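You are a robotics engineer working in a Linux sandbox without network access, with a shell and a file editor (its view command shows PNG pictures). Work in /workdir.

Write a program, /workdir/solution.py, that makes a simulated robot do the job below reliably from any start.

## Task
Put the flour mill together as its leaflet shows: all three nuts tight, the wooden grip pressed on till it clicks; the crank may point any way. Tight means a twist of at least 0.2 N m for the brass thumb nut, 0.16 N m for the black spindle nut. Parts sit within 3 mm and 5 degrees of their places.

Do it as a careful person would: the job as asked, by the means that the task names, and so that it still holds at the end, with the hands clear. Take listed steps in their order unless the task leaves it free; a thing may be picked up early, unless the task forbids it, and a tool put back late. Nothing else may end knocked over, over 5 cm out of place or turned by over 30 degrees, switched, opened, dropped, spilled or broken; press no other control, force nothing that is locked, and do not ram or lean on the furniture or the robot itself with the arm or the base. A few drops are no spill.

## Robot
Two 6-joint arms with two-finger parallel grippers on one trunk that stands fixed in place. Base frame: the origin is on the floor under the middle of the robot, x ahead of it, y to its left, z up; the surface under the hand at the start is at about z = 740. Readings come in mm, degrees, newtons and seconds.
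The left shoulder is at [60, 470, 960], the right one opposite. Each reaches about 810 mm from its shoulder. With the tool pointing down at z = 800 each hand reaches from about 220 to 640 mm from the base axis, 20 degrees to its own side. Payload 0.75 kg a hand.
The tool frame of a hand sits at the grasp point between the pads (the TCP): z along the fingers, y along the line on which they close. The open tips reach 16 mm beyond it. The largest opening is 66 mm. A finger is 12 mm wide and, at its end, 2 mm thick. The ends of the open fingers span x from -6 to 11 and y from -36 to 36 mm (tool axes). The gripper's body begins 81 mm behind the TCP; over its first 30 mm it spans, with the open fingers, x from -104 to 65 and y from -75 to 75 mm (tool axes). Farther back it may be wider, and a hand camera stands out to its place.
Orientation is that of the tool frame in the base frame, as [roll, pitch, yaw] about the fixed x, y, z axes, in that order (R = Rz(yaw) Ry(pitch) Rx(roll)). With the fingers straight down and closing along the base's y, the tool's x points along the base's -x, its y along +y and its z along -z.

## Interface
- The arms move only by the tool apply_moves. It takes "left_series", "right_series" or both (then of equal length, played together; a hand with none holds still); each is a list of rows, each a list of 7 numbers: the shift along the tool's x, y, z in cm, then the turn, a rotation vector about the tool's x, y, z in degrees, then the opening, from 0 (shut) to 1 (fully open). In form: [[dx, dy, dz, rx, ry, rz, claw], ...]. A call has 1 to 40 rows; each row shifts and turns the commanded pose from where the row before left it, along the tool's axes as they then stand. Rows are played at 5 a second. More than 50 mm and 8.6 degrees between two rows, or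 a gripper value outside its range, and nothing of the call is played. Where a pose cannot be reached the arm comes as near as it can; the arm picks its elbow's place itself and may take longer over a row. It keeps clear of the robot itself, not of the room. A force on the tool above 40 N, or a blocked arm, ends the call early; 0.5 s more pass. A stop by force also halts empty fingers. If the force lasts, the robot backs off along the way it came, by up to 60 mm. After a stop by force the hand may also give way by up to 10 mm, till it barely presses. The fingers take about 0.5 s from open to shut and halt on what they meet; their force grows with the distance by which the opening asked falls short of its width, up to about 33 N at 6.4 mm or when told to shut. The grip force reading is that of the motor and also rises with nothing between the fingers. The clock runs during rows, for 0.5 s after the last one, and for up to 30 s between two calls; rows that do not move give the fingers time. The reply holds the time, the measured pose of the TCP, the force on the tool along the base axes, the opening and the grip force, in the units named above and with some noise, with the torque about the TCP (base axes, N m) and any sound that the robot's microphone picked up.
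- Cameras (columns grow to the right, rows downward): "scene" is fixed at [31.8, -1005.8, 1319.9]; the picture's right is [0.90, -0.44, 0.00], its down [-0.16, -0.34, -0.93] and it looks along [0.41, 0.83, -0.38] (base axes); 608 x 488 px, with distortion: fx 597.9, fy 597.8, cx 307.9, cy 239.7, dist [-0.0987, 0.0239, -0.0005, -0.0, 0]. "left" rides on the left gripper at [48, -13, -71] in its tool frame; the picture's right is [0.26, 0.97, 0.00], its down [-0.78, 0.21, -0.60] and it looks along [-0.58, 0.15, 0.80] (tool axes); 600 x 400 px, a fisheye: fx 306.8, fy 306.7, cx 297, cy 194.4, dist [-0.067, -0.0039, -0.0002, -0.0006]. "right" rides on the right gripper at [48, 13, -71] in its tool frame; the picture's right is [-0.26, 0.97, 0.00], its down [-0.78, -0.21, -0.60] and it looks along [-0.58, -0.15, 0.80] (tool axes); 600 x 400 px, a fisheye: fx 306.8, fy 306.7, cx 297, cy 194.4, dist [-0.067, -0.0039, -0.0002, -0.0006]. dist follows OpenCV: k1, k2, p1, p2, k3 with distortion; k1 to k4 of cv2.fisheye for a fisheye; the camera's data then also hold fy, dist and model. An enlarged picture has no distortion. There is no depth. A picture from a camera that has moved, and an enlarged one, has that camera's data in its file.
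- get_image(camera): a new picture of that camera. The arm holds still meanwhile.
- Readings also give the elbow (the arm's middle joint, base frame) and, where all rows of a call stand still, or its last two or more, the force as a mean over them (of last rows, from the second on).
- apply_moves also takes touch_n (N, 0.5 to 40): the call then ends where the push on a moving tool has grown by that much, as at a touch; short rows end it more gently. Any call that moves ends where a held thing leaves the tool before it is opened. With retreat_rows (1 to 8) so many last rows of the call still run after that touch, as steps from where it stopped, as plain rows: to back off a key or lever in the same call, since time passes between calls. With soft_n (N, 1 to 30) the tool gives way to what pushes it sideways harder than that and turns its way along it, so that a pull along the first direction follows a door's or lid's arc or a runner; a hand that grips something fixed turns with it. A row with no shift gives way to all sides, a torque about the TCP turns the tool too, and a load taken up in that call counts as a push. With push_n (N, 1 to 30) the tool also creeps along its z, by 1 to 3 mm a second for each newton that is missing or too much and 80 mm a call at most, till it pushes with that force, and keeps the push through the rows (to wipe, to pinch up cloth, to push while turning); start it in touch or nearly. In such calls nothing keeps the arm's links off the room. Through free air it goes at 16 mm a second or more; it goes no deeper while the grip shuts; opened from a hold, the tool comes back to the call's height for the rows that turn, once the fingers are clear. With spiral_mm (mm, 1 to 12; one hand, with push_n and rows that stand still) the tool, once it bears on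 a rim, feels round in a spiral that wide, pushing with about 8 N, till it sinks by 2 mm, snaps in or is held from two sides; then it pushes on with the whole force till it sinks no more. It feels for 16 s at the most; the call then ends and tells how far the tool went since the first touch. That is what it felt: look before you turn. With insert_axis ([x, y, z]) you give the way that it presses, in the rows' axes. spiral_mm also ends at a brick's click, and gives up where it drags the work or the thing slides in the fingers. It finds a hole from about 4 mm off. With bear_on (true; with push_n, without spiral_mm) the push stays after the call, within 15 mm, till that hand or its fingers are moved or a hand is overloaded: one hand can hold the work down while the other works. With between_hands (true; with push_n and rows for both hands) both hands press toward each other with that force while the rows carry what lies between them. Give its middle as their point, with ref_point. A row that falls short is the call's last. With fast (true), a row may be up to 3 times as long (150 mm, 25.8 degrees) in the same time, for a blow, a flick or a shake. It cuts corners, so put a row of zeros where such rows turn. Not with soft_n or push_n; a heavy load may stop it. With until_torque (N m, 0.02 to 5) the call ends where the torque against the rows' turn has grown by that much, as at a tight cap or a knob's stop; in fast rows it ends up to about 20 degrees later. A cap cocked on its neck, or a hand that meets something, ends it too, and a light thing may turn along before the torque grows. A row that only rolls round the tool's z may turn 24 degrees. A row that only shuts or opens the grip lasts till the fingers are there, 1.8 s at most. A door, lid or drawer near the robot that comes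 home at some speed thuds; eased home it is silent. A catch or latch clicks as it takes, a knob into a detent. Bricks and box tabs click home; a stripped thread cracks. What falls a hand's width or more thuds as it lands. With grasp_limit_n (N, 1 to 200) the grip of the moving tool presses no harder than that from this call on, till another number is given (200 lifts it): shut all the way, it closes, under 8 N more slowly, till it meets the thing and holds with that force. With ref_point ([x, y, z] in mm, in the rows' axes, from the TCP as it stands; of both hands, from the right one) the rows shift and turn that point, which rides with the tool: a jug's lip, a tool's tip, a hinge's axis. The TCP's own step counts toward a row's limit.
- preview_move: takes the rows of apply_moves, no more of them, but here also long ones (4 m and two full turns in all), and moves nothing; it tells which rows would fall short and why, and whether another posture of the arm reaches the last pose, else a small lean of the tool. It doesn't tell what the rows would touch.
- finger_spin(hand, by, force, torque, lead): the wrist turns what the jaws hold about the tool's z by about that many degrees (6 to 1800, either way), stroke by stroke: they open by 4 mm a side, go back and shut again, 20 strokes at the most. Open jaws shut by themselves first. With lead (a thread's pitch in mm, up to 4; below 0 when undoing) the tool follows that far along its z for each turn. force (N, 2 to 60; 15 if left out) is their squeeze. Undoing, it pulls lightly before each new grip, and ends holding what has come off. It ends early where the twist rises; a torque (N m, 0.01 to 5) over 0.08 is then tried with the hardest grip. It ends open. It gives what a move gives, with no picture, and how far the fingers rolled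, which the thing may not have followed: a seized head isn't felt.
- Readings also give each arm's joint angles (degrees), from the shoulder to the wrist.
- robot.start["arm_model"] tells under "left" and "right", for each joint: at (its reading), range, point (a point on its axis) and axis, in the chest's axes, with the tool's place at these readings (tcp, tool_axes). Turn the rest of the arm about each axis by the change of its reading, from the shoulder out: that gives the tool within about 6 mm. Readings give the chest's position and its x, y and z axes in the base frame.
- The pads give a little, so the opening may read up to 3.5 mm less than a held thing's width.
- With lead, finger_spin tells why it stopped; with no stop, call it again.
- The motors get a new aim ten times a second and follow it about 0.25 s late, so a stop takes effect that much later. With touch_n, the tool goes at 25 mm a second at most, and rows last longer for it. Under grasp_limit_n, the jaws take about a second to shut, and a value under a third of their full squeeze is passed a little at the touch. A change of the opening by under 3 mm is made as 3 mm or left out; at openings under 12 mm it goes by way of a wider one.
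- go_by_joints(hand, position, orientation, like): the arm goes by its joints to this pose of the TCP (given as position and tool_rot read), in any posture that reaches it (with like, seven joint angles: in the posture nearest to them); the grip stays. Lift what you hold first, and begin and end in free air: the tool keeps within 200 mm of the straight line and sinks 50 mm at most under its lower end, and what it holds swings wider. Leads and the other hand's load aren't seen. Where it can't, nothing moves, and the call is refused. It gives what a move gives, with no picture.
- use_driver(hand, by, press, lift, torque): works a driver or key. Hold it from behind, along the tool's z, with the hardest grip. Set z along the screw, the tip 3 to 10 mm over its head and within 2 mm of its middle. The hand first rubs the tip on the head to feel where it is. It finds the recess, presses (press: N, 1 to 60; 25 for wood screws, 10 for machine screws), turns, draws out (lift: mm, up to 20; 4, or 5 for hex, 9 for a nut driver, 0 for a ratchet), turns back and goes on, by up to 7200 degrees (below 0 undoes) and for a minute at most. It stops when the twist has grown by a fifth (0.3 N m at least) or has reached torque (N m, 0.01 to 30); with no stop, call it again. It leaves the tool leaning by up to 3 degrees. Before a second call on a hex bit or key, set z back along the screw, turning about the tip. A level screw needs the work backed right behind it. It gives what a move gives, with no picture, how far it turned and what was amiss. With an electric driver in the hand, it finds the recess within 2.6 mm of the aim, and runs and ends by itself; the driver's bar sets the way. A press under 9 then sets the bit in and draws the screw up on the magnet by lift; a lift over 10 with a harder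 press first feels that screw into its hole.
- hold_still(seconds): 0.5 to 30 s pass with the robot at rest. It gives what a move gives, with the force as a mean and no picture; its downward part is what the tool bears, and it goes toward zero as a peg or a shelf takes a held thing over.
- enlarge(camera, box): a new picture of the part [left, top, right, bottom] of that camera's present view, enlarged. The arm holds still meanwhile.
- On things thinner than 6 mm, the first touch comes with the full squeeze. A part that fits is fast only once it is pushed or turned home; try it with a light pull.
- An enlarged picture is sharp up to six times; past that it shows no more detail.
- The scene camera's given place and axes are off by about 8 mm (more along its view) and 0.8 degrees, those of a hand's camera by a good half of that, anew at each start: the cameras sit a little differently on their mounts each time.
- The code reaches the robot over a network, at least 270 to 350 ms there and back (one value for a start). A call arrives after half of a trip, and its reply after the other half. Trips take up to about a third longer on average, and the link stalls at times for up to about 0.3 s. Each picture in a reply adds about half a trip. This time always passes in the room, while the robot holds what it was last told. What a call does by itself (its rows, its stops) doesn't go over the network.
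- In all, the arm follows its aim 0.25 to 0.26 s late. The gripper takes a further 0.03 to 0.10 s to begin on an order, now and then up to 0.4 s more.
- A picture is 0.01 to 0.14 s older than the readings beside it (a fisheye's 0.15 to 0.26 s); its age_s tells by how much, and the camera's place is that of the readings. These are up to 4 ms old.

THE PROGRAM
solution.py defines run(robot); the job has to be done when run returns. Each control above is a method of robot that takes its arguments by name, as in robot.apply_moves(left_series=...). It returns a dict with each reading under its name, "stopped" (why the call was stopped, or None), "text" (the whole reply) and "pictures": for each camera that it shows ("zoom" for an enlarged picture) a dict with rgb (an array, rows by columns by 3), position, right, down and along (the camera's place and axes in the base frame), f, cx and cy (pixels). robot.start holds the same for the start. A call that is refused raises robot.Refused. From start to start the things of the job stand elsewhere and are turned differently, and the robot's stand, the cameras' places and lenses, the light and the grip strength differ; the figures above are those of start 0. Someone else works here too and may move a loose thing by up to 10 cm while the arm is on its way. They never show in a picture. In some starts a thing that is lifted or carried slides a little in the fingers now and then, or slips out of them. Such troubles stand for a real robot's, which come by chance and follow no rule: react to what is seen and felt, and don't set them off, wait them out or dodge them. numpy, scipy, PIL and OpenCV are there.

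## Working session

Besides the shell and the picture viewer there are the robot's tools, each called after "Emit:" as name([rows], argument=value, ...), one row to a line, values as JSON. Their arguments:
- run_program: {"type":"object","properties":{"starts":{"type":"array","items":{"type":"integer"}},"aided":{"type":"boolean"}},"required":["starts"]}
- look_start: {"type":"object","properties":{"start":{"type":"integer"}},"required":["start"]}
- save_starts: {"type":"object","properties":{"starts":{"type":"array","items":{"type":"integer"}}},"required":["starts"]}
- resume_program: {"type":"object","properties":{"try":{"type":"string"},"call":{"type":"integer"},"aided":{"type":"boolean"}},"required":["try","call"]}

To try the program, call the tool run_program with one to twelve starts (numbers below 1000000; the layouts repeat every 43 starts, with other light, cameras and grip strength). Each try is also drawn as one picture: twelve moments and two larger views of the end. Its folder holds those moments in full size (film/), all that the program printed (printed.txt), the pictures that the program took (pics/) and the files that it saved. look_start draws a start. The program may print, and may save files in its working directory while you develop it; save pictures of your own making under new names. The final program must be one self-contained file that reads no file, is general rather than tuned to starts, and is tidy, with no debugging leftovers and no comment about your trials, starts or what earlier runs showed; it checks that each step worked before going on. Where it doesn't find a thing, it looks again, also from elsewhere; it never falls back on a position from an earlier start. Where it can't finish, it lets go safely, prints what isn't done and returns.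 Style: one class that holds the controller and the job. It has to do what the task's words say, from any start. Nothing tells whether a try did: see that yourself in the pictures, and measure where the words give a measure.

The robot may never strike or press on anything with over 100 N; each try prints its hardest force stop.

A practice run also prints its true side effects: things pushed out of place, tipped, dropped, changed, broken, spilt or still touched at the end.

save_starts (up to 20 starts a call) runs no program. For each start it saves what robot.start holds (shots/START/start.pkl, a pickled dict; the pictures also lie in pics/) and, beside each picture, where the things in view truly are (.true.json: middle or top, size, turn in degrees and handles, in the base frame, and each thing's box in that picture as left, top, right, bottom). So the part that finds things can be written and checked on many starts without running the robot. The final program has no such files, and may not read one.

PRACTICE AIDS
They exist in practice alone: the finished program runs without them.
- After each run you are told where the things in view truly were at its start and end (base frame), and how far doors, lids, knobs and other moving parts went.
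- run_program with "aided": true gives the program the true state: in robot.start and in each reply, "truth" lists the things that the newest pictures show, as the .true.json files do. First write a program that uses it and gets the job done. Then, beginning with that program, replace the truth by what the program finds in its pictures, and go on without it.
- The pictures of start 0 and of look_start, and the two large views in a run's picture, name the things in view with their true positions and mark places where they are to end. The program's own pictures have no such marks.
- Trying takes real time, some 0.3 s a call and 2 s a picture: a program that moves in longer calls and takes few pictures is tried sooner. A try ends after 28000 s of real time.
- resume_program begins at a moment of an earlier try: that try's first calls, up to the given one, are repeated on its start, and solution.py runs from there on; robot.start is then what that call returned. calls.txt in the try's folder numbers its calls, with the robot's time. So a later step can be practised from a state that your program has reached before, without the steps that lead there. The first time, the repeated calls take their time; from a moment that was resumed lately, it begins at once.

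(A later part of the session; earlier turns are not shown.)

```bash
cd /workdir && awk '/checkpoint thumb nut 2/,/checkpoint crank/' runs/043_start13/log.txt | cut -c1-190 | head -120
```

```text
checkpoint thumb nut 2 call 960
   v309 left  body          ok  0.79 n 828 u0.6 [ 0.1  0.  -0.1  0.  -0.   0. ] 0.3s
   v310 right body          ok  0.78 n 612 u0.9 [ 0.1 -0.  -0.  -0.   0.  -0.1] 0.2s
   v309 left  shaft         ok  0.60 n 140 u4.1 [ 0.2  0.2  0.1 -0.   0.1 -1.6] 0.1s
   v310 right shaft         ok  0.66 n 171 u1.9 [-0.1 -0.   0.2 -0.   0.   0.6] 0.1s
   turn shaft -162.90083464791445 0.2069221107919268
> stand_up #962 t1892 crank
   plan crank right cost 3.0 tilt 0 swing 67 place 1.0 [60  0] 0.0s
> grasp #962 t1892 crank 2.973196785749205 right
   #963 right to [ 560. -267.  854.] err [-3.6 -2.7 -1.5 -0.7  0.5 -0.3] F [0. 0. 2.] w 65.9
   #963 left  to [179. 161. 979.] err [-0.5 -1.4 -5.5  0.9  0.5 -0. ] F [-1.  3. -2.] w 65.9
   v311 right crank         ok  0.98 n 514 u1.7 [-2.   2.1  1.7 -0.1 -0.2  0.8] 0.4s
   #965 right to [ 558. -265.  806.] err [ 1.3 -0.3 -2.4 -0.2 -0.4 -0.1] F [1. 0. 3.] w 65.9
   v312 right crank         ok  0.98 n 471 u1.8 [-0.1 -0.6  0.8  0.  -0.1  0. ] 0.3s
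   #967 squeeze {'right': 45} [(45.1, 0.1)]
   #968 right to [ 558. -266.  768.] err [0.7 0.3 1.6 0.  0.1 0.2] F [1. 0. 2.] w 45.1
   #969 right to [ 558. -266.  768.] err [ 0.2 -0.1  0.5 -0.1  0.1 -0.2] F [-1. -1.  2.] w 45.1
   #970 squeeze {'right': 0} [(22.1, 28.9)]
   #971 right to [ 558. -266.  792.] err [-2.5 -0.9 -5.2 -0.3  0.4 -0.1] F [ 2.  1. -6.] w 22.1
   v313 right crank         ok  0.95 n 348 u1.5 [ 0.4  0.3 -0.2 -0.1 -1.8 -0.5] 0.3s
> place #972 t1914 crank right
   v314 left  body          ok  0.79 n 689 u0.8 [-0.1  0.2 -0.2  0.1 -0.   0. ] 0.2s
   #974 right to [297. -27. 951.] err [-0.6  2.2  1.2  0.1 -0.7 -0.2] F [0. 1. 2.] w 22.1
> pass_gate #974 t1921 crank right 12
   v315 right crank         ok  0.91 n 343 u0.2 [0. 0. 0. 0. 0. 0.] 0.2s
   v315 right body          ok  0.83 n 336 u1.1 [ 0.1  0.8 -0.4  0.   0.   0.1] 0.2s
   v315 right grey stone    hidden
   v315 right bush          hidden
   v315 right shaft         hidden
   v315 right beige stone   hidden
   v315 right casing        hidden
   v315 right hopper        ok  0.77 n 208 u1.4 [-0.1  0.1  0.2  0.  -0.1  0. ] 0.1s
   v315 right pillar 1      ok  0.75 n  18 u0.1 [-0.  0.  0.  0.  0. -0.] 0.0s
   v315 right pillar 2      ok  0.69 n  17 u1.4 [-0.  -0.1  0.   0.   0.  -0. ] 0.0s
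   v315 right bridge        ok  0.80 n 192 u3.3 [ 0.  -0.  -0.1  0.   0.  -0.1] 0.1s
   v315 right thumb nut 1   ok  0.79 n  14 u0.5 [-0. -0. -0.  0. -0.  0.] 0.0s
   v315 right thumb nut 2   ok  0.88 n 130 u2.8 [-0.1 -0.  -0.2 -0.   0.  -0. ] 0.1s
   v316 left  crank         ok  0.78 n 293 u3.2 [ 0.  -0.   0.7 -0.   0.2  0. ] 0.2s
   v316 left  body          REJ 0.48 n  43 u3.1 [ 0.2  0.3  0.  -0.  -0.  -0. ] 0.1s
   v316 left  grey stone    hidden
   v316 left  bush          hidden
   v316 left  shaft         ok  0.67 n 211 u1.9 [ 0.1  0.3 -0.  -0.  -0.   0.4] 0.1s
   v316 left  beige stone   hidden
   v316 left  casing        hidden
   v316 left  hopper        ok  0.91 n 153 u1.8 [-0.1 -0.1  0.1 -0.1  0.  -0. ] 0.1s
   v316 left  pillar 1      hidden
   v316 left  pillar 2      hidden
   v316 left  bridge        ok  0.84 n 157 u2.7 [-0.1  0.3  0.  -0.1  0.  -0. ] 0.1s
   v316 left  thumb nut 1   ok  0.68 n  52 u1.1 [-0.  -0.1  0.1 -0.   0.   0. ] 0.0s
   v316 left  thumb nut 2   ok  0.70 n 133 u0.6 [-0. -0. -0.  0. -0. -0.] 0.1s
   #977 right to [297. -26. 939.] err [-2.3 -1.  -0.7 -0.1 -0.3 -0.1] F [0. 1. 3.] w 22.1
   v317 right crank         ok  0.92 n 340 u0.5 [ 0.   0.  -0.  -0.  -0.1  0. ] 0.2s
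   v317 right body          ok  0.84 n 419 u1.6 [ 0.3 -0.   0.4 -0.  -0.   0.1] 0.1s
   v317 right grey stone    hidden
   v317 right bush          hidden
   v317 right shaft         hidden
   v317 right beige stone   hidden
   v317 right casing        hidden
   v317 right hopper        ok  0.74 n 232 u3.0 [-0.3  0.1  0.1 -0.  -0.1  0. ] 0.1s
   v317 right pillar 1      ok  0.90 n  19 u1.6 [-0.1 -0.   0.   0.   0.   0. ] 0.0s
   v317 right pillar 2      ok  0.84 n  24 u0.9 [ 0.   0.1 -0.   0.1  0.   0. ] 0.0s
   v317 right bridge        ok  0.75 n 101 u4.8 [-0.1 -0.1 -0.3  0.1  0.  -0.1] 0.1s
   v317 right thumb nut 1   hidden
   v317 right thumb nut 2   ok  0.86 n 107 u2.7 [-0.1 -0.  -0.2 -0.   0.  -0. ] 0.1s
   v318 left  crank         ok  0.86 n 286 u2.8 [-0.  -0.3  0.4  0.1  0.2  0. ] 0.2s
   v318 left  body          REJ 0.65 n  19 u1.6 [ 0.1 -0.1  0.1  0.   0.  -0. ] 0.1s
   v318 left  grey stone    hidden
   v318 left  bush          hidden
   v318 left  shaft         ok  0.74 n 204 u3.5 [ 0.   0.4 -0.2  0.   0.  -0.3] 0.1s
   v318 left  beige stone   hidden
   v318 left  casing        hidden
   v318 left  hopper        ok  0.90 n 170 u0.8 [ 0.1 -0.  -0.   0.   0.  -0. ] 0.1s
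   v318 left  pillar 1      hidden
   v318 left  pillar 2      hidden
   v318 left  bridge        ok  0.86 n 169 u2.8 [-0.1  0.3  0.  -0.   0.  -0. ] 0.1s
   v318 left  thumb nut 1   ok  0.61 n  95 u1.1 [-0.  -0.   0.   0.1  0.   0. ] 0.1s
   v318 left  thumb nut 2   ok  0.73 n 127 u0.8 [-0. -0. -0.  0. -0. -0.] 0.1s
   #980 right to [297. -26. 937.] err [ 1.1 -0.1  1.1  0.2 -0.2 -0.1] F [-3. -6. -1.] w 22.1
   #981 right to [297. -26. 937.] err [ 1.2 -0.   1.   0.2 -0.2 -0.1] F [-4. -5. -1.] w 22.1
   #982 right to [297. -26. 937.] err [ 0.6 -0.4 -1.  -0.3  0.1 -0.1] F [-4. -8. -2.] w 22.1
   #983 right to [297. -26. 937.] err [-0.1  0.3 -0.9 -0.1  0.1  0.1] F [ 2.  4. -3.] w 22.1
   miss [-1.    0.34] [-0.22  0.26 -1.   -0.12  0.14  0.15]
   #984 right to [297. -26. 927.] err [ 1.   1.5  7.4  0.8 -0.5  0.1] F [2. 3. 7.] w 22.1 strain [ 0.   0.1  0.3  0.  -0.   0.1]
   v319 right crank         ok  0.90 n 347 u0.7 [ 0.  0. -0.  0. -0. -0.] 0.2s
   gate 12 lag 12.1 12.1
   #986 right to [297. -26. 935.] err [-0.4  0.3  0.5  0.4 -0.2  0.1] F [-3. -6. -3.] w 22.1
   #987 right to [297. -26. 930.] err [ 0.6  1.3  4.7  0.4 -0.2  0. ] F [-1. -2. -2.] w 22.1 strain [-0.   0.   0.5  0.   0.  -0. ]
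   v320 right crank         ok  0.91 n 347 u0.6 [ 0.  0. -0.  0. -0. -0.] 0.2s
   gate 12 lag 11.9 12.0
   #989 right to [297. -26. 946.] err [-0.6  0.6 -1.4 -0.3  0.   0. ] F [ 2.  4. -4.] w 22.1
   v321 right crank         ok  0.92 n 342 u0.8 [ 0.   0.1 -0.   0.  -0.1  0. ] 0.2s
   v321 right body          ok  0.84 n 357 u1.4 [ 0.3 -0.2  0.5  0.  -0.   0. ] 0.2s
   v321 right grey stone    hidden
   v321 right bush          hidden
   v321 right shaft         hidden
   v321 right beige stone   hidden
   v321 right casing        hidden
   v321 right hopper        ok  0.72 n 223 u2.3 [-0.2  0.1  0.1 -0.  -0.1  0. ] 0.1s
   v321 right pillar 1      ok  0.81 n  17 u0.9 [-0.1 -0.   0.   0.   0.   0. ] 0.0s
   v321 right pillar 2      ok  0.84 n  20 u0.8 [ 0.   0.1 -0.   0.1  0.   0. ] 0.0s
   v321 right bridge        ok  0.79 n 151 u4.1 [-0.  -0.1 -0.2  0.   0.  -0.1] 0.1s
   v321 right thumb nut 1   hidden
   v321 right thumb nut 2   ok  0.85 n 121 u2.9 [-0.1 -0.  -0.2 -0.   0.  -0. ] 0.1s
   v322 left  crank         ok  0.82 n 287 u4.3 [-0.  -0.5  1.1  0.1  0.2  0. ] 0.2s
   v322 left  body          REJ 0.70 n  27 u3.0 [ 0.   0.4 -0.2  0.   0.  -0. ] 0.1s
   v322 left  grey stone    hidden
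   v322 left  bush          hidden
   v322 left  shaft         ok  0.51 n 216 u2.3 [ 0.2  0.2  0.1  0.  -0.  -0. ] 0.1s
   v322 left  beige stone   hidden
   v322 left  casing        hidden
   v322 left  hopper        ok  0.80 n 162 u8.2 [-0.1  0.7 -0.3  0.2 -0.   0. ] 0.1s
   v322 left  pillar 1      hidden
   v322 left  pillar 2      hidden
   v322 left  bridge        ok  0.79 n 168 u4.7 [-0.2  0.5  0.  -0.   0.  -0. ] 0.1s
   v322 left  thumb nut 1   ok  0.57 n  72 u4.7 [-0.2  0.2 -0.2 -0.  -0.1  0. ] 0.1s
   v322 left  thumb nut 2   ok  0.68 n 123 u3.9 [ 0.1 -0.1 -0.3  0.   0.1 -0. ] 0.1s
   #992 right to [297. -26. 939.] err [-0.8  0.6  1.3 -0.1 -0.7  0. ] F [ 7. 12.  0.] w 22.1
   v323 right crank         ok  0.89 n 339 u1.8 [-0.   0.  -0.1 -0.1  0.4 -0.1] 0.2s
   v323 right body          ok  0.83 n 351 u1.3 [ 0.1  0.1 -0.3  0.  -0.   0. ] 0.1s
   v323 right grey stone    hidden
```

```bash
cd /workdir && cat /tmp/hist.py; cat src/b_shapes.py; cat src/f_1_plan.py
```

```text
import sys,pickle
c,f=pickle.load(open(f'/workdir/runs/{sys.argv[1]}/tap.pkl','rb')); prev={}
lo,hi=int(sys.argv[2]),int(sys.argv[3])
for k,(n,kw,r) in enumerate(c):
    cnt={}
    for t in r.get('truth',[]):
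        if any(a in t['name'] for a in sys.argv[4:]):
            i=cnt[t['name']]=cnt.get(t['name'],0)+1
            d=(t['centre'],t['yaw'],t.get('tilt'),t['foot_top_z'])
            seen=prev.setdefault(t['name'],[])
            if d not in seen[-3:]:
                seen.append(d)
                if lo<=k<=hi: print(k,'t%.0f'%r.get('t',0),t['name'],*d)
@lru_cache(None)
def fingers(width):
    """Both fingers in the tool's frame."""
    pieces = []
    for side in (-1, 1):
        def spots(*points):
            return [(x + 2.8, side * (width / 2 + y), z) for x, y, z in points]
        pieces += [path(spots((5, -0.1, 16), (-5, -0.1, 16), (-23.7, 5.1, -34))),
                   path(spots((5, 1.1, 16), (13.2, 22.5, -29))),
                   hull(spots((5, 0.4, 16), (-5, 0.4, 16), (5, 1, 16), (-5, 1, 16), (-36, 9, -68), (-36, 36, -68),
                              (19, 36, -60), (20, 7, -50), (20, 7, -68))),
                   hull(spots((19, 7, -48), (19, 40, -48), (30, 7, -53), (30, 40, -53), (33, 7, -68), (33, 40, -68),
                              (19, 7, -68), (19, 40, -68)))]
    return shape(*pieces)


@lru_cache(None)
def gripper(width):
    """The room that a hand takes up: fingers, rail, camera, motor, housing and wrist."""
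    sections = ((-4, 8, 0, 2, 16), (-27, 17, 4, 24, -35), (-33, 27, 6, 28, -50), (-25, 19, 7, 28, -75))
    return shape(*(hull([(x, side * (width / 2 + y), z) for x0, x1, y0, y1, z in sections for x, y in oblong(x0, x1, y0, y1)])
                   for side in (-1, 1)),
                 block(-29, 18, -76, 76, -100, -76), block(-37, 29, -76, 76, -100, -96), block(18, 65, -28, 28, -94, -71),
                 block(-104, 15, -30, 30, -150, -100), block(-40, 40, -40, 40, -230, -130))


def rod(radius, y, top):
    return turned([(radius, 56), (radius, top - 2), (0.65 * radius, top)], rings=[(0.65 * radius, top), (radius, 56)], at=(0, y))


def nut(radius, collar, shoulder, height, bore):
    return turned([(collar, 0), (collar, shoulder - 0.01), (radius, shoulder), (radius, height - 1), (radius - 0.7, height)],
                  [(bore, 0), (bore, height)], [(radius, shoulder), (radius - 0.4, height - 0.2), (bore, height), (collar, 0), (bore, 0)])


def plate(corners, low, high):
    return shape(path(level(corners, low), True), path(level(corners, high), True),
                 hull(level(corners[::3], low) + level(corners[::3], high)))


MOUTH = path([(-67, -30, 12.3), (-67, -30, 43.2), (-67, 30, 43.2), (-67, 30, 12.3)], True)
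SHAPES = {
    "body": shape(
        MOUTH, path(level(oblong(-67, 67, -79, 79), 56), True),
        *(path(level(oblong(-68, 68, -80, 80), z), True) for z in (5, 44.6, 55.2)),
        *(path([(x, y, 12), (x, y, 44)]) for x, y in oblong(-67, 67, -78.3, 78.3)),
        block(-66.8, 66.8, -78, 78, 4, 55.9), block(-68, 68, -80, 80, 45, 55.2),
        rod(4, 0, 190.3), rod(3, 64, 158.6), rod(3, -64, 158.6)),
    "drawer": shape(
        prism(oblong(-45.3, -38, -34, 34), 0.3, 34.8), block(-68, -45, -7.5, 7.5, 11, 26),
        path(level(oblong(-38, 68, -27.8, 27.8), 28.1)), path(level(oblong(-38, 64.4, -24.2, 24.2), 28.1)),
        path(level(oblong(-38, 68, -27.8, 27.8), 0.3)), *(path([(68, y, 0), (68, y, 28)]) for y in (-27.8, 27.8)),
        block(-38, 68, -27.8, -24.2, 0, 28), block(-38, 68, 24.2, 27.8, 0, 28), block(64.4, 68, -27.8, 27.8, 0, 28),
        block(-38, 68, -27.8, 27.8, 0, 3)),
    "grey stone": turned([(28, 0), (28, 18)], [(4.5, 0), (4.5, 18)], [(28, 0.9), (28, 17.5), (4.5, 16.8)]),
    "bush": turned([(9, 0), (9, 8.3), (8.3, 9)], [(4.5, 0), (4.5, 9)], [(9, 0.7), (9, 8.3), (8.3, 9), (5.5, 9), (4.5, 8)]),
    "shaft": shape(prism(hexagon(20.2), 0, 14), prism(hexagon(13.3), 84, 96),
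                   turned([(9, 14), (9, 83.2), (8.2, 84)], rings=[(9, 83.2), (4.4, 96), (4.4, 0)])),
    "beige stone": shape(turned([(28, 0), (28, 20)], [(11, 0), (11, 20)], [(28, 0.6), (28, 19)]),
                         path(level(hexagon(21.2), 20), True)),
    "casing": turned([(40, 0), (40, 42)], [(29.2, 0), (29.2, 40), (31.4, 42)], [(40, 0.2), (40, 42), (31.4, 42), (29.2, 40)]),
    "hopper": turned([(32, 0), (32, 5), (51, 28), (51, 41)], [(13.4, 0), (13.4, 5), (49.3, 29), (49.3, 41)],
                     [(51, 41), (49.3, 41), (51, 28), (49.3, 29), (13.4, 5)]),
    "pillar": turned([(9, 0), (9, 81.5), (8.5, 82)], [(3.5, 0), (3.5, 82)], [(9, 0.5), (9, 81.5), (3.5, 81), (3.5, 1)]),
    "bridge": shape(prism(oblong(-15, 15, -78, 78), 0, 8), circle(9.6, 8), circle(3.6, 8, (0, 64)), circle(3.6, 8, (0, -64))),
    "crank": shape(plate(rounded([(-11.1, -87), (11.1, -87), (14.1, 14), (-14.1, 14)], [10.7, 10.7, 6.7, 6.7]), 0.2, 12),
                   path(level(hexagon(14.2), 12), True), turned([(4, 12), (4, 29), (3, 30)], rings=[(3, 30)], at=(0, -76))),
    "thumb nut": nut(13, 7, 4.5, 14, 3.6),
    "spindle nut": nut(16.7, 9, 4.8, 17, 4.5),
    "grip": turned([(10, 0), (10, 20), (13, 23), (13, 35.5), (9, 38), (3, 40)], rings=[(10, 0.2), (13, 23), (13, 35.5)]),
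}



    # ------------------------------------------------------------ planning

    def bones(self, name):
        return carry(self.pose(name), BONES[PARTS[name].kind])

    def obstacles(self, near, but=()):
        """The parts round a point, as their points in the base frame and their solids."""
        names = [name for name in self.parts() if name not in but and self.items[name].parent not in HANDS
                 and norm(self.bones(name)[:, :2] - near[:2], axis=1).min() < 200]
        return Record(points=np.vstack([np.zeros((1, 3)), *map(self.bones, names)]),
                      solids=[(self.model(name), inv(self.pose(name))) for name in names])

    def choose(self, hand, options, width, obstacles, floor):
        """The cheapest of (cost, tool poses, tag) once reach and clearance are counted in, as (cost, tag)."""
        arm, model, best = self.arms[hand], gripper(round(width)), (np.inf, None)
        corners = np.vstack([solid.corners for solid in model.solids])
        ground = np.select([corners[:, 2] > -40, np.arange(len(corners)) < 32], [np.inf, 6], -5)

        def awkward(pose):
            swing, (straight, roll) = abs(wrap(facing(pose) - outward(arm, pose))), wrist_state(arm, pose)
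            return (swing * (0.03 + 0.001 * (180 - lean(pose))) + 5 * max(abs(roll) - 150, swing - 160, 0)
                    + max(overreach(arm, pose) + 15, 0) ** 2 / 25 + max(straight + 5, 0) ** 2 / 3
                    + 3 * max(-np.sign(arm.shoulder[1]) * pose[1, 3] - 90, 0))

        def cramped(pose):
            """A cost for each finger and one for the rest of the hand."""
            spots, points = carry(pose, corners), carry(inv(pose), obstacles.points)
            gaps = np.min([spots[:, 2] - floor + ground, (spots[:, ::2] - PLATFORM).max(1) + 2,
                           *(distance(solid, carry(into, spots), True) for solid, into in obstacles.solids)], 0)
            rooms = np.array([min(distance(shape(solids=solids), points).min(), own.min())
                              for solids, own in zip((model.solids[:1], model.solids[1:2], model.solids[2:]), np.split(gaps, [16, 32]))])
            return 0.15 * (12 - rooms).clip(0) ** 2 + 30 * (2.5 - rooms).clip(0)

        for cost, poses, tag in sorted(((cost + max(map(awkward, poses)), poses, tag) for cost, poses, tag in options),
                                       key=lambda option: option[0]):
            if cost >= best[0]:
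                break
            worst = 0
            for pose in poses:
                worst = np.maximum(worst, cramped(pose))
                if cost + worst.sum() >= best[0]:
                    break
            else:
                best = cost + worst.sum(), tag
        return best

    def seat(self, name, yaw, out=0.0):
        """Where a part belongs, turned by yaw, or that far out along its way."""
        part = PARTS[name]
        return self.pose(part.on) @ flat(*(part.seat + out * part.way), yaw)

    def plan_place(self, name, hand, grasp):
        """The best yaw of the seat for this grasp, and how far above the seat the fingers have to let go."""
        part = PARTS[name]
        options = [(0.4 * drop, [self.seat(name, yaw, out) @ grasp for out in (drop, drop + 20, drop + 45, part.gates[0] + 8)
                                 if out <= part.gates[0] + 8], (yaw, drop))
                   for yaw in np.arange(0, 360, part.keyed or 10) for drop in range(0, part.drop + 1, 4)]
        return self.choose(hand, options, part.width + 6, self.obstacles(self.pose("body")[:3, 3], [name]), self.pose("body")[2, 3])

    def plan_pick(self, name):
        """The hand, and the tool's pose in the part's frame, that suit both the picking and the placing best."""
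        part, pose, plans = PARTS[name], self.pose(name), []
        obstacles = self.obstacles(pose[:3, 3], [name])
        for hand in HANDS:
            for tilt in part.tilts:
                for yaw in part.yaws:
                    grasp = pointing(part.spot + rise(tilt) * Z, yaw, tilt) @ frame(-PAD)
                    turns = [flat(0, 0, 0, turn) @ grasp for turn in np.arange(0, 360, 10 if part.width > 50 else part.period or 10)]
                    cost, turned_grasp = self.choose(hand, [(0.35 * tilt, [pose @ turn], turn) for turn in turns],
                                                     min(part.width + 20, 66), obstacles, self.bones(name)[:, 2].min())
                    plans.append((cost, hand, turned_grasp))
        best = (np.inf, None, None)
        for cost, hand, grasp in sorted(plans, key=lambda plan: plan[0]):
            if cost < best[0]:
                best = min(best, (cost + self.plan_place(name, hand, grasp)[0], hand, grasp), key=lambda plan: plan[0])
        return best

    def plan_lay(self, name, hand, grasp, leans):
        """The cost and pose for laying a part down on the free strip of the table, tipped by the first of two angles if that can be."""
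        part, shoulder, options = PARTS[name], self.arms[hand].shoulder, []
        sites = [np.array([x, np.copysign(y, shoulder[1]), TABLE]) for x, y in SITES]
        obstacles = self.obstacles(sites[0], [name])
        for (rank, site), tipped, swing in product(enumerate(sites), leans, range(-180, 180, 30)):
            place = flat(0, 0, 0, bearing(site - shoulder) + swing) @ resting(part.kind, tipped)
            place = flat(*site - carry(place @ grasp, PAD) * [1, 1, 0]) @ place
            if (lean(place @ grasp) > 119 and (tipped % 180 == 0 or abs(swing) == 90)
                    and norm(obstacles.points[:, :2] - site[:2], axis=1).min() > 70):
                options.append((150 * (tipped != leans[0]) + 3 * rank, [place @ grasp], place))
        return self.choose(hand, options, part.width + 8, obstacles, TABLE)

    def plan_turn(self, name):
        """The cost, hand and grasp that bring a fallen part a step nearer to upright, and the pose to lay it down in."""
        part, pose, bones, plans = PARTS[name], self.pose(name), BONES[PARTS[name].kind], [(np.inf, None, None, None)]
        step = np.argmin(np.abs(np.array(part.rests) - lean(pose)))
        tipped, obstacles = part.rests[step], self.obstacles(pose[:3, 3], [name])
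        turns = ([(flat(0, 0, 0, turn), 0) for turn in range(0, 360, 15)] if tipped == 180 else
                 [(flat(0, 0, 0, bearing(-pose[2]) + roll), abs(roll)) for roll in (0, -12, 12, -25, 25)])
        for hand, tilt, way, y, low in product(HANDS, np.arange(tipped - 60, min(tipped + 46, 181), 15), (1, -1),
                                               {part.spot[1], -part.spot[1]}, [part.spot[2], *np.arange(20, part.spot[2] - 10, 20)]):
            z = low + rise(tilt)
            spot = min(abs(y) + part.width / 2 - 11, 0), y, z if tilt <= 90 else bones[:, 2].max() + 2.5 - z
            grasp = pointing(spot, 90 - 90 * way, way * tilt) @ frame(-PAD)
            if distance(gripper(part.width + 8), carry(inv(grasp), bones)).min() > 0:
                tools = [(0.3 * abs(tipped - tilt) + 2 * roll, flat(0, 0, 0.2 * roll) @ pose @ turn @ grasp, turn) for turn, roll in turns]
                cost, (tool, turn) = self.choose(hand, [(cost, [tool], (tool, turn)) for cost, tool, turn in tools],
                                                 min(part.width + 20, 66), obstacles, self.bones(name)[:, 2].min())
                if cost < min(plan[0] for plan in plans):
                    more, place = self.plan_lay(name, hand, grasp, part.rests[step - 1:step + 1])
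                    if place is not None:
                        plans.append((cost + more, hand, inv(pose) @ tool, place @ inv(turn)))
        return min(plans, key=lambda plan: plan[0])

    def flight(self, hand, goal):
        """Waypoints that take a hand and its load to a goal, over all that stands on the way."""
        arm, start = self.arms[hand], self.pose(hand)
        load = carry(self.items[arm.held].pose, BONES[PARTS[arm.held].kind]) if arm.held else np.zeros((0, 3))
        load = np.vstack([load, [0, 0, 16]])
        hang = max(-(load @ pose[2, :3]).min() for pose in (start, goal))
        span = max(norm((load @ pose[:2, :3].T), axis=1).max() for pose in (start, goal))
        share = np.linspace(0, 1, int(norm(gap(goal, start)[:2]) / 30) + 2)
        spots = start[:3, 3] + share[:, None] * (goal - start)[:3, 3]
        tops = np.vstack([self.bones(name) for name in self.parts() if name != arm.held] + [np.zeros(3)])
        aside, lowest = norm(tops[:, :2] - spots[:, None, :2], axis=2), TABLE + (45 if arm.held else 106)
        needs = (tops[:, 2] - 1.2 * np.maximum(aside - max(span + 45, 110), 0)).max(1).clip(lowest) + hang + 20
        spots[:, 2] = np.maximum(spots[:, 2], needs)
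        for k in range(1, len(spots) - 1):
            spots[k, 2] = max(spots[k, 2], min(spots[:k, 2].max(), spots[k:, 2].max()))
        return [blend(arm, start, goal, part, spot) for part, spot in zip(share, spots)] + [goal]

    def travel(self, hand, goal, also=None):
        """Takes a hand to a goal while the other may go to its own."""
        goals = {hand: goal} if also is None else {hand: goal, other(hand): also}
        if not self.move({hand: self.flight(hand, goal) for hand, goal in goals.items()}):
            self.check_hold(hand)
            if self.reply["stopped"]:
                raise Setback("the way was blocked")

    def post(self, hand):
        """Where an idle hand waits, with its camera on the mill."""
        centre, arm = self.pose("body")[:3, 3], self.arms[hand]
        return viewpoint(arm, centre + 150 * Z, bearing(centre - arm.shoulder), 30, 310)
```

```bash
cd /workdir && python3 /tmp/hist.py 043_start13 955 1100 crank shaft body | grep -v grip | grep -v board | head -50; awk '/checkpoint thumb nut 2/,/checkpoint crank/' runs/043_start13/log.txt | grep -v "hidden\|pillar\|thumb nut\|bridge \|hopper\| body " | cut -c1-170 | sed -n 40,150p
```

```text
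971 t1914 mill crank [556.0, -279.0, 785.0] -91.0 1 [769.0, 800.0]
972 t0 mill crank [556.0, -279.0, 785.0] -90.0 1 [769.0, 800.0]
973 t0 mill crank [556.0, -279.0, 785.0] -90.0 0 [770.0, 800.0]
974 t1921 mill crank [293.0, -37.0, 950.0] -103.0 1 [935.0, 966.0]
975 t0 mill crank [292.0, -38.0, 950.0] -103.0 1 [935.0, 966.0]
976 t0 mill crank [292.0, -38.0, 950.0] -103.0 1 [934.0, 966.0]
977 t1926 mill crank [291.0, -40.0, 936.0] -102.0 2 [921.0, 952.0]
979 t0 mill crank [291.0, -40.0, 936.0] -102.0 2 [921.0, 951.0]
980 t1930 mill crank [294.0, -39.0, 936.0] -102.0 1 [920.0, 951.0]
982 t1933 mill crank [294.0, -40.0, 934.0] -102.0 2 [918.0, 950.0]
983 t1934 mill crank [293.0, -39.0, 934.0] -102.0 2 [919.0, 950.0]
984 t1937 mill crank [294.0, -37.0, 932.0] -102.0 2 [916.0, 948.0]
986 t1939 mill crank [293.0, -39.0, 933.0] -102.0 1 [917.0, 949.0]
987 t1944 mill crank [294.0, -38.0, 933.0] -102.0 1 [917.0, 948.0]
989 t1946 mill crank [293.0, -38.0, 943.0] -102.0 1 [927.0, 958.0]
991 t0 mill crank [293.0, -38.0, 943.0] -102.0 1 [928.0, 959.0]
992 t1950 mill crank [293.0, -39.0, 938.0] -102.0 1 [923.0, 953.0]
993 t0 mill crank [293.0, -39.0, 938.0] -102.0 1 [923.0, 954.0]
995 t1954 mill crank [293.0, -40.0, 934.0] -102.0 1 [919.0, 950.0]
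996 t1956 mill crank [294.0, -38.0, 940.0] -102.0 1 [924.0, 955.0]
997 t1957 mill crank [294.0, -38.0, 936.0] -102.0 1 [920.0, 951.0]
998 t1960 drive shaft [301.0, -2.0, 870.0] -161.0 0 [822.0, 918.0]
998 t1960 mill crank [294.0, -39.0, 928.0] -102.0 9 [905.0, 950.0]
1000 t1962 drive shaft [300.0, -3.0, 870.0] -161.0 0 [822.0, 918.0]
1000 t1962 mill crank [294.0, -39.0, 933.0] -102.0 2 [917.0, 949.0]
1001 t1967 drive shaft [301.0, -2.0, 870.0] -164.0 0 [822.0, 918.0]
1001 t1967 mill crank [295.0, -38.0, 933.0] -102.0 2 [917.0, 948.0]
1003 t1970 drive shaft [301.0, -3.0, 870.0] -164.0 0 [822.0, 918.0]
1003 t1970 mill crank [291.0, -37.0, 945.0] -102.0 2 [930.0, 961.0]
1004 t0 mill crank [291.0, -37.0, 946.0] -102.0 2 [930.0, 961.0]
1005 t0 mill crank [291.0, -37.0, 946.0] -102.0 2 [930.0, 962.0]
1006 t1974 mill crank [292.0, -39.0, 934.0] -104.0 1 [919.0, 950.0]
1008 t0 mill crank [292.0, -39.0, 935.0] -104.0 1 [919.0, 950.0]
1009 t1978 mill crank [293.0, -39.0, 935.0] -105.0 1 [920.0, 951.0]
1010 t1979 mill crank [291.0, -37.0, 938.0] -105.0 2 [923.0, 954.0]
1011 t1981 mill crank [291.0, -38.0, 933.0] -105.0 1 [918.0, 948.0]
1012 t1982 mill crank [292.0, -40.0, 935.0] -105.0 1 [920.0, 951.0]
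1013 t1984 mill crank [291.0, -37.0, 935.0] -105.0 2 [919.0, 951.0]
1014 t1986 mill crank [292.0, -38.0, 936.0] -105.0 1 [921.0, 952.0]
1015 t1988 mill crank [290.0, -40.0, 924.0] -106.0 14 [897.0, 950.0]
1017 t1991 red mill body [300.0, -4.0, 836.0] -30.0 0 [740.0, 932.0]
1017 t1991 drive shaft [300.0, -4.0, 870.0] -164.0 0 [822.0, 918.0]
1017 t1991 mill crank [288.0, -43.0, 935.0] -105.0 1 [919.0, 951.0]
1018 t1996 mill crank [289.0, -41.0, 927.0] -105.0 10 [903.0, 950.0]
1020 t1998 red mill body [295.0, -12.0, 841.0] -30.0 6 [739.0, 943.0]
1020 t1998 drive shaft [293.0, -15.0, 876.0] -164.0 6 [826.0, 925.0]
1020 t1998 mill crank [278.0, -59.0, 937.0] -105.0 5 [918.0, 956.0]
1022 t0 drive shaft [293.0, -15.0, 876.0] -164.0 6 [827.0, 925.0]
1023 t2002 drive shaft [301.0, -2.0, 870.0] -159.0 0 [822.0, 918.0]
1023 t2002 mill crank [275.0, -73.0, 964.0] -105.0 4 [946.0, 983.0]
   #989 right to [297. -26. 946.] err [-0.6  0.6 -1.4 -0.3  0.   0. ] F [ 2.  4. -4.] w 22.1
   v321 right crank         ok  0.92 n 342 u0.8 [ 0.   0.1 -0.   0.  -0.1  0. ] 0.2s
   v322 left  crank         ok  0.82 n 287 u4.3 [-0.  -0.5  1.1  0.1  0.2  0. ] 0.2s
   v322 left  shaft         ok  0.51 n 216 u2.3 [ 0.2  0.2  0.1  0.  -0.  -0. ] 0.1s
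   #992 right to [297. -26. 939.] err [-0.8  0.6  1.3 -0.1 -0.7  0. ] F [ 7. 12.  0.] w 22.1
   v323 right crank         ok  0.89 n 339 u1.8 [-0.   0.  -0.1 -0.1  0.4 -0.1] 0.2s
   v324 left  crank         ok  0.87 n 282 u2.1 [-0.3 -0.2  0.1  0.2  0.2  0. ] 0.2s
   v324 left  shaft         ok  0.70 n 212 u3.8 [-0.1  0.4 -0.3  0.   0.  -0.1] 0.1s
   #995 right to [297. -26. 937.] err [-1.  -1.2 -0.2  0.  -0.2 -0. ] F [-1. -0. -2.] w 22.1
   #996 right to [297. -26. 937.] err [ 0.4  1.   5.2  0.6 -0.2  0.1] F [-6. -9. -3.] w 22.1
   #997 right to [297. -26. 937.] err [ 0.2  0.4  1.3  0.3 -0.1 -0. ] F [-2. -0.  2.] w 22.1
   miss [1.37 0.56] [ 0.25  0.49  1.37  0.29 -0.05 -0.04]
   #998 right to [297. -26. 927.] err [ 0.7  1.1  4.6  0.4 -0.2 -0.1] F [-1. -3.  7.] w 22.1 strain [ 0.   0.3  0.4 -0.  -0.2  0. ]
   v325 right crank         JLT 0.93 n 356 u1.0 [ 0.  -0.2  4.5  8.5 -2.8  0.2] 0.5s
   gate 12 lag 8.9 15.4
   #1000 right to [297. -23. 935.] err [ 0.3 -0.5 -1.6  0.  -0.1 -0.4] F [ -6. -11.  -3.] w 22.1
   #1001 right to [297. -23. 930.] err [ 1.3  1.2  3.4  0.1 -0.3 -0. ] F [3. 3. 5.] w 22.1 strain [ 0.   0.   0.5  0.  -0.6 -0. ]
   v326 right crank         ok  0.93 n 346 u2.1 [-0.   0.   0.1  0.2 -0.  -0. ] 0.2s
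   gate 12 lag 11.6 11.7
   #1003 right to [297. -23. 945.] err [-2.8  1.5  1.2 -0.4 -0.   0.1] F [-1. -0. -5.] w 22.1
   v327 right crank         ok  0.93 n 341 u1.9 [ 0.   0.1  0.1  0.4 -0.  -0.1] 0.2s
   v328 left  crank         ok  0.80 n 298 u3.1 [ 0.4  0.1  0.2 -0.2  0.3  0.1] 0.2s
   v328 left  shaft         ok  0.68 n 210 u4.2 [-0.3  0.4 -0.4 -0.   0.  -1.6] 0.1s
   #1006 right to [296. -23. 938.] err [ 0.2 -0.4 -2.6 -0.1 -0.  -0.1] F [ 5. 11. -1.] w 22.1
   v329 right crank         ok  0.92 n 340 u1.1 [ 0.  -0.   0.   0.3 -0.2 -0. ] 0.2s
   v330 left  crank         ok  0.80 n 303 u2.9 [ 0.  -0.1  0.3 -0.2  0.2  0. ] 0.2s
   v330 left  shaft         ok  0.73 n 176 u3.2 [-0.1  0.3 -0.2 -0.   0.  -0.5] 0.1s
   #1009 right to [296. -23. 936.] err [ 1.4 -1.1  0.5 -0.2 -0.6 -0. ] F [ 1.  2. -3.] w 22.1
   #1010 right to [296. -23. 936.] err [-0.5  1.5  3.5  0.3  0.2 -0.1] F [ -6. -12.  -4.] w 22.1
   #1011 right to [296. -23. 936.] err [-0.8 -0.  -2.1  0.1  0.2 -0.1] F [ 5. 11.  6.] w 22.1
   #1012 right to [296. -23. 936.] err [ 0.9 -1.6  0.4 -0.4 -0.3  0.1] F [-4. -8. -3.] w 22.1
   #1013 right to [296. -23. 936.] err [-0.3  1.5  0.1  0.5  0.1  0. ] F [-0. -0. -0.] w 22.1
   #1014 right to [296. -23. 936.] err [ 0.4  0.4  1.  -0.2 -0.  -0. ] F [ -6. -12.  -3.] w 22.1
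   miss [0.94 0.55] [ 0.43  0.34  0.94 -0.21 -0.02 -0.02]
   #1015 right to [296. -23. 926.] err [-0.4  0.1  0.9  0.2 -0.2 -0.1] F [ 5. 10.  6.] w 22.1 strain [ 0. -0.  0.  0. -0.  0.]
   v331 right crank         JLT 0.90 n 361 u1.6 [ 0.5 -0.2  7.  13.3 -3.2 -1.3] 0.5s
   gate 12 lag 5.0 15.3
   #1017 right to [293. -27. 931.] err [ 0.3  2.4  1.8  1.2 -0.6 -0. ] F [-3. -7. -4.] w 22.1
   #1018 right to [297. -20. 926.] err [-2.2 -1.6 -0.5 -1.   0.3  0. ] F [-1. -2. -1.] w 22.1 strain [ 0.   2.1 -4.6  0.1  1.5 -0.3]
   v332 right crank         JLT 0.92 n 353 u1.3 [ 0.1  0.5  6.  11.4 -2.4 -0.1] 0.5s
   gate 12 lag 7.7 15.0
   #1020 apply_moves None right hand out of reach, approached as far as the arm can: row 3 (row 3: joint 5 at its end (1 is at the shoulder); short by 10.0 mm and 5.0 deg
   #1020 right to [280. -56. 940.] err [ 4.5 15.9 -6.2  5.1 -1.3  0.2] F [10. 22.  1.] w 22.1
   v333 right crank         ok  0.90 n 339 u0.4 [-0.   0.  -0.  -0.  -0.1  0. ] 0.1s
   v333 right shaft         REJ 0.02 n  58 u3.3 [ 0.8  1.9  1.   0.1 -0.  -0.5] 0.1s
   v334 left  crank         ok  0.84 n 220 u2.7 [-0.8  0.3  0.6 -0.4  0.1  0.1] 0.2s
   v334 left  shaft         REJ -0.05 n 214 u1.6 [ 0.4  0.   0.3 -0.  -0.  -0.5] 0.1s
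! Setback in pass_gate the crank slid in the fingers
! Setback in place the crank slid in the fingers
note the crank slid in the fingers
> set_down #1022 t1998 right
   #1023 apply_moves None right hand out of reach, approached as far as the arm can: row 2 (row 2: joint 5 at its end (1 is at the shoulder); short by 8.0 mm and 0.0 degr
   #1023 right to [ 558. -260.  786.] err [-278.6  206.5  175.2    4.5   -0.6  -14.3] F [ 7. 15. -0.] w 22.1
   v335 right crank         ok  0.89 n 347 u0.6 [-0. -0.  0. -0.  0. -0.] 0.1s
   #1026 right to [ 558. -260.  767.] err [ 1.8 -3.2  4.3  0.4  0.2 -0. ] F [-14.  -9.   3.] w 22.1
   #1027 apply_moves None right hand out of reach, approached as far as the arm can: row 3 (row 3: joint 2 at its end (1 is at the shoulder); short by 5.0 mm and 0.0 degr
   #1027 right to [ 558. -260.  760.] err [ 1.1 -3.   5.9 -0.2 -0.7  0.5] F [10.  7.  7.] w 22.1 strain [0. 0. 0. 0. 0. 0.]
   #1028 right to [ 559. -263.  765.] err [-0.  -0.  -0.  -0.  -0.1  0.2] F [10.  7.  6.] w 22.1
   #1029 squeeze {'right': 32} [(32.0, 0.2)]
   #1030 right to [ 560. -263.  814.] err [ -4.8  -1.3 -10.8  -0.5   0.9  -0.2] F [ 3.  1. -5.] w 32.0
   #1031 squeeze {'right': 66} [(65.9, 0.1)]
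   #1032 right to [ 178. -167.  978.] err [ 0.  -3.1  6.9  1.3 -0.6  0.2] F [3. 5. 1.] w 65.9
   v336 left  shaft         ok  0.66 n 141 u1.9 [ 0.1 -0.  -0.2 -0.1  0.   4.6] 0.1s
   v337 right shaft         ok  0.65 n 171 u2.5 [-0.1 -0.2  0.3 -0.   0.   0.1] 0.1s
   turn shaft -160.36054367837204 0.1892870139081241
> stand_up #1034 t2030 crank
   plan crank right cost 3.1 tilt 0 swing 68 place 1.0 [60  0] 0.0s
> grasp #1034 t2030 crank 3.0771294713557675 right
   #1035 right to [ 558. -266.  856.] err [-0.6  1.1 -4.4 -0.9 -0.  -0.2] F [0. 1. 3.] w 65.9
   #1035 left  to [179. 162. 979.] err [-0.9 -1.4 -2.6  0.2  0.1 -0.5] F [ 2. -6.  1.] w 65.9
   v338 right crank         ok  0.98 n 461 u1.8 [ 0.9 -2.7  0.   0.  -0.2  0.4] 0.3s
   #1037 right to [ 559. -268.  806.] err [-0.6 -1.9  0.1  0.  -0.1 -0. ] F [0. 1. 2.] w 65.9
   v339 right crank         ok  0.98 n 490 u1.4 [ 0.4  0.2 -0.3 -0.  -0.2  0. ] 0.3s
   #1039 squeeze {'right': 45} [(45.1, 0.0)]
   #1040 right to [ 559. -268.  768.] err [ 0.  -0.5  0.4 -0.1  0.  -0. ] F [-5. -2.  3.] w 45.1
   #1041 squeeze {'right': 0} [(22.1, 29.2)]
   #1042 right to [ 559. -268.  793.] err [ 0.2  0.9 -2.8  0.1 -0.2 -0.1] F [ 4.  1. -5.] w 22.1
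   v340 right crank         ok  0.94 n 350 u1.4 [ 0.5  0.   0.  -0.1 -1.8 -0.4] 0.3s
> place #1043 t2048 crank right
   #1045 right to [298. -26. 952.] err [-2.8  0.2  2.7  0.2 -0.4  0. ] F [-1. -1.  0.] w 22.1
> pass_gate #1045 t2055 crank right 12
   v342 right crank         ok  0.91 n 345 u0.4 [-0.  0.  0.  0.  0.  0.] 0.2s
   v343 left  crank         ok  0.80 n 299 u2.2 [ 0.4  0.2 -0.2  0.   0.2  0.1] 0.2s
   v343 left  shaft         ok  0.72 n 213 u2.9 [ 0.1 -0.2  0.3  0.  -0.   0.2] 0.1s
   #1048 right to [298. -26. 940.] err [-1.1 -1.  -0.9 -0.2 -0.   0.3] F [-0.  0.  1.] w 22.1
   v344 right crank         ok  0.91 n 341 u0.6 [ 0.  -0.   0.   0.1 -0.1  0. ] 0.2s
   v345 left  crank         ok  0.83 n 300 u1.7 [-0.  -0.1  0.  -0.1  0.2  0.1] 0.1s
   v345 left  shaft         ok  0.77 n 194 u1.0 [ 0.   0.   0.1  0.  -0.   0.1] 0.1s
   #1051 right to [298. -26. 938.] err [-0.9 -0.8 -1.3 -0.2  0.2 -0.1] F [-0. -0.  3.] w 22.1
   #1052 right to [298. -26. 938.] err [ 1.1  1.6  0.9  0.1 -0.2  0.3] F [-1. -2.  0.] w 22.1
   #1053 right to [298. -26. 938.] err [ 0.4  0.2 -1.5 -0.2 -0.1 -0.2] F [ 5.  7. -1.] w 22.1
   miss [-1.54  0.51] [ 0.5   0.14 -1.53 -0.19 -0.1  -0.15]
   #1054 right to [298. -26. 928.] err [ 0.7 -0.2  6.3  0.5 -0.3  0. ] F [ 0. -1.  6.] w 22.1 strain [ 0.   0.   0.1  0.  -0.2  0.1]
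   v346 right crank         JLT 0.92 n 355 u0.5 [-0.   0.3  1.9  3.7 -0.9  0.3] 0.5s
   gate 12 lag 10.7 13.7
   #1056 right to [298. -26. 937.] err [ 0.1 -0.7 -0.5  0.1 -0.3 -0. ] F [-4. -9. -0.] w 22.1
   #1057 right to [298. -26. 932.] err [-0.9 -0.5  4.3  0.1  0.1 -0.1] F [-5. -9. -2.] w 22.1 strain [ 0.   0.   0.  -0.1 -0.3 -0.1]
   v347 right crank         ok  0.91 n 349 u2.3 [-0.1 -0.   0.1  0.2 -0.  -0. ] 0.1s
   gate 12 lag 12.0 12.4
   #1059 right to [298. -26. 947.] err [-1.2 -1.4 -1.3 -0.5 -0.  -0.1] F [-4. -7. -3.] w 22.1
   v348 right crank         ok  0.94 n 342 u2.5 [ 0.1  0.1  0.2  0.5 -0.1 -0.1] 0.1s
   v349 left  crank         ok  0.80 n 305 u4.0 [-0.2 -0.4  1.   0.2  0.2  0. ] 0.2s
   v349 left  shaft         ok  0.71 n 220 u3.9 [-0.   0.6 -0.3  0.   0.   0.4] 0.1s
   #1062 right to [298. -25. 940.] err [-2.1  2.2  1.   0.1 -0.3 -0.1] F [1. 0. 3.] w 22.1
   v350 right crank         ok  0.92 n 341 u1.2 [ 0.   0.   0.   0.3 -0.2 -0. ] 0.1s
   v351 left  crank         ok  0.84 n 309 u2.4 [-0.3 -0.1  0.2 -0.1  0.2 -0. ] 0.2s
   v351 left  shaft         ok  0.72 n 211 u3.9 [ 0.3  0.4 -0.1  0.  -0.   0.2] 0.1s
   #1065 right to [298. -25. 938.] err [-1.5  0.8 -1.1  0.  -0.   0.1] F [1. 3. 3.] w 22.1
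   #1066 right to [298. -25. 938.] err [ 1.  -0.7  1.2 -0.1 -0.   0.2] F [ -6. -10.  -3.] w 22.1
   #1067 right to [298. -25. 938.] err [ 0.6  0.4 -0.8  0.1  0.  -0.1] F [1. 2. 3.] w 22.1
   #1068 right to [298. -25. 938.] err [-0.5 -1.1 -1.1 -0.3  0.4 -0.4] F [1. 2. 1.] w 22.1
```

```bash
cd /workdir && for d in runs/039_* runs/042_* runs/043_*; do echo "$d: $(awk '/^> pass_gate/{p=($4 ~ /crank/)} /^> (inspect|grasp|stand_up)/{p=0} p && /gate [0-9]+ lag|   miss/' $d/log.txt | sed 's/ \+/ /g; s/\] \[.*//; s/gate 12 lag//' | tr '\n' '|')"; done | cut -c1-420; cat src/d_arms.py; grep -n "def hexagon" -A4 src/a_geometry.py
```

```text
runs/039_start0: 
runs/039_start1: 
runs/039_start3: 
runs/039_start4: 
runs/039_start5: 
runs/039_start6: 
runs/042_start10: 
runs/042_start11: 
runs/042_start12: 
runs/042_start7: 
runs/042_start8: 
runs/042_start9: 
runs/043_start13: 
runs/043_start14: 
runs/043_start15: 
runs/043_start16: 
runs/043_start17: 
runs/043_start18: 
# ---------------------------------------------------------------- the arms' kinematics

MOTORS = [0, 1, 3, 4, 5, 6]
SAG = np.array([0, -1.05, -0.45, 0, 0, 0])          # aim less angle of a joint in the middle of its play
PLAY = np.array([0.1, 0.72, 0.3, 0.12, 0.15, 0.15])  # friction holds a joint this far to either side
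REACH = 594                                          # from the shoulder to the wrist
WRIST = 200                                          # from the wrist to the TCP
FLAWS = np.array([1, 1, 1, 2.5, 2.5, 2.5, 4, 4, 3, 1, 2, 10, 10] + [0.6] * 3 + [0.12] * 3)
DRIFT = slice(13, 19)


def reading(reply, hand):
    pose = frame(reply[hand + "_position"])
    pose[:3, :3] = Rotation.from_euler("xyz", reply[hand + "_tool_rot"], degrees=True).as_matrix()
    return pose


def make_arm(start, hand):
    model, chest, tool = start["arm_model"][hand], frame(start["chest position"]), np.eye(4)
    chest[:3, :3] = np.transpose(start["chest axes"])
    tool[:3, :3], tool[:3, 3] = Rotation.from_matrix(np.transpose(model["tool_axes"])).as_matrix(), model["tcp"]
    axes = np.array(model["axis"])[MOTORS] @ chest[:3, :3].T
    pivots, rest = carry(chest, np.array(model["point"])[MOTORS]), np.array(model["at"])[MOTORS]
    return Record(rest=rest, pivots=pivots, axes=axes / norm(axes, axis=1)[:, None], tool=chest @ tool,
                  shoulder=pivots[1], mount=inv(reading(start, hand)) @ camera_pose(start["pictures"][hand]),
                  joints=rest, read=reading(start, hand), slack=np.zeros(6), strain=np.zeros(6),
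                  flaws=np.zeros(len(FLAWS)), opening=66.0, width=66.0, held=None)


def forward(arm, joints):
    """The tool's pose as the motors read it, and how each of the arm's flaws nudges it.

    The flaws are the joints' offsets (so the first six columns are the Jacobian), a shift of the arm's foot,
    the give of four joints under weight, and a drift that stands for the rest.
    """
    pose, pivots, axes = np.eye(4), [], []
    for pivot, axis, angle in zip(arm.pivots, arm.axes, joints - arm.rest):
        pivots.append(carry(pose, pivot))
        axes.append(pose[:3, :3] @ axis)
        turn = frame(turn=axis * angle)
        turn[:3, 3] = pivot - turn[:3, :3] @ pivot
        pose = pose @ turn
    pose, pivots, axes = pose @ arm.tool, np.array(pivots), np.array(axes)
    jacobian = np.vstack([np.radians(np.cross(axes, pose[:3, 3] - pivots)).T, axes.T])
    loads = np.cross(axes, carry(pose, -0.6 * WRIST * Z) - pivots)[:, 2] / 1000
    return pose, np.c_[jacobian, np.eye(6, 3), (jacobian * loads)[:, 1:5], np.eye(6)]


def inverse(arm, goal, joints, flaws):
    for _ in range(20):
        pose, effects = forward(arm, joints)
        step = np.linalg.lstsq(effects[:, :6], gap(goal, nudge(pose, effects @ flaws)), rcond=1e-3)[0]
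        joints = joints + step * min(1, 15 / (abs(step).max() + 1e-9))
        if abs(step).max() < 0.005:
            break
    return joints


def overreach(arm, pose):
    """How far the wrist lies beyond the arm's reach, measured level."""
    offset = carry(pose, -WRIST * Z) - arm.shoulder
    return norm(offset[:2]) - np.sqrt(max(REACH ** 2 - offset[2] ** 2, 0))


def wrist_state(arm, pose):
    """By how many degrees the tool has to tip down to keep clear of a straight wrist, and the wrist's roll."""
    offset = carry(pose, -WRIST * Z) - arm.shoulder
    upper, fore, span = norm(arm.pivots[2] - arm.shoulder), norm(arm.pivots[4] - arm.pivots[2]), norm(offset)
    dip = np.arccos(min((span ** 2 + fore ** 2 - upper ** 2) / (2 * span * fore), 1)) - np.arcsin(offset[2] / span)
    forearm = (flat(0, 0, 0, bearing(offset)) @ frame(turn=(0, np.degrees(dip), 0)))[:3, :3]
    _, aside, up = pose[:3, 2] @ forearm
    hinge = np.cross(forearm[:, 0], pose[:3, 2]) @ pose[:3, :3]
    return np.degrees(0.24 - 3 * aside ** 2 + up), bearing((hinge[1], hinge[0]))


def outward(arm, pose):
    return bearing(pose[:3, 3] - arm.shoulder)


def facing(pose):
    """The yaw of a tool pose, as pointing takes it."""
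    return bearing(pose[:3, 1]) - 90


def viewpoint(arm, target, yaw, tilt, away):
    """The tool pose from which the hand's camera looks straight at a target that far away."""
    pose = pointing((0, 0, 0), yaw, tilt)
    pose[:3, 3] = target - carry(pose @ arm.mount, away * Z)
    return pose


def blend(arm, start, goal, share, position):
    """A tool pose at a position, turned part of the way from start to goal; the wrist rolls the way that it can."""
    yaws = [outward(arm, pose) + wrap(facing(pose) - outward(arm, pose)) for pose in (start, goal)]
    first, last = (flat(0, 0, 0, -yaw) @ pose for pose, yaw in zip((start, goal), yaws))
    pose = flat(0, 0, 0, yaws[0] + share * (yaws[1] - yaws[0])) @ frame(turn=share * gap(last, first)[3:]) @ first
    pose[:3, 3] = position
    return pose


def other(hand):
    return HANDS[hand == "left"]


140:def hexagon(flats):
141-    return [(flats / 3 ** 0.5 * np.cos(a), flats / 3 ** 0.5 * np.sin(a)) for a in np.arange(6) * np.pi / 3]
142-
143-
144-def turned(outer, bore=None, rings=(), at=(0, 0)):
```

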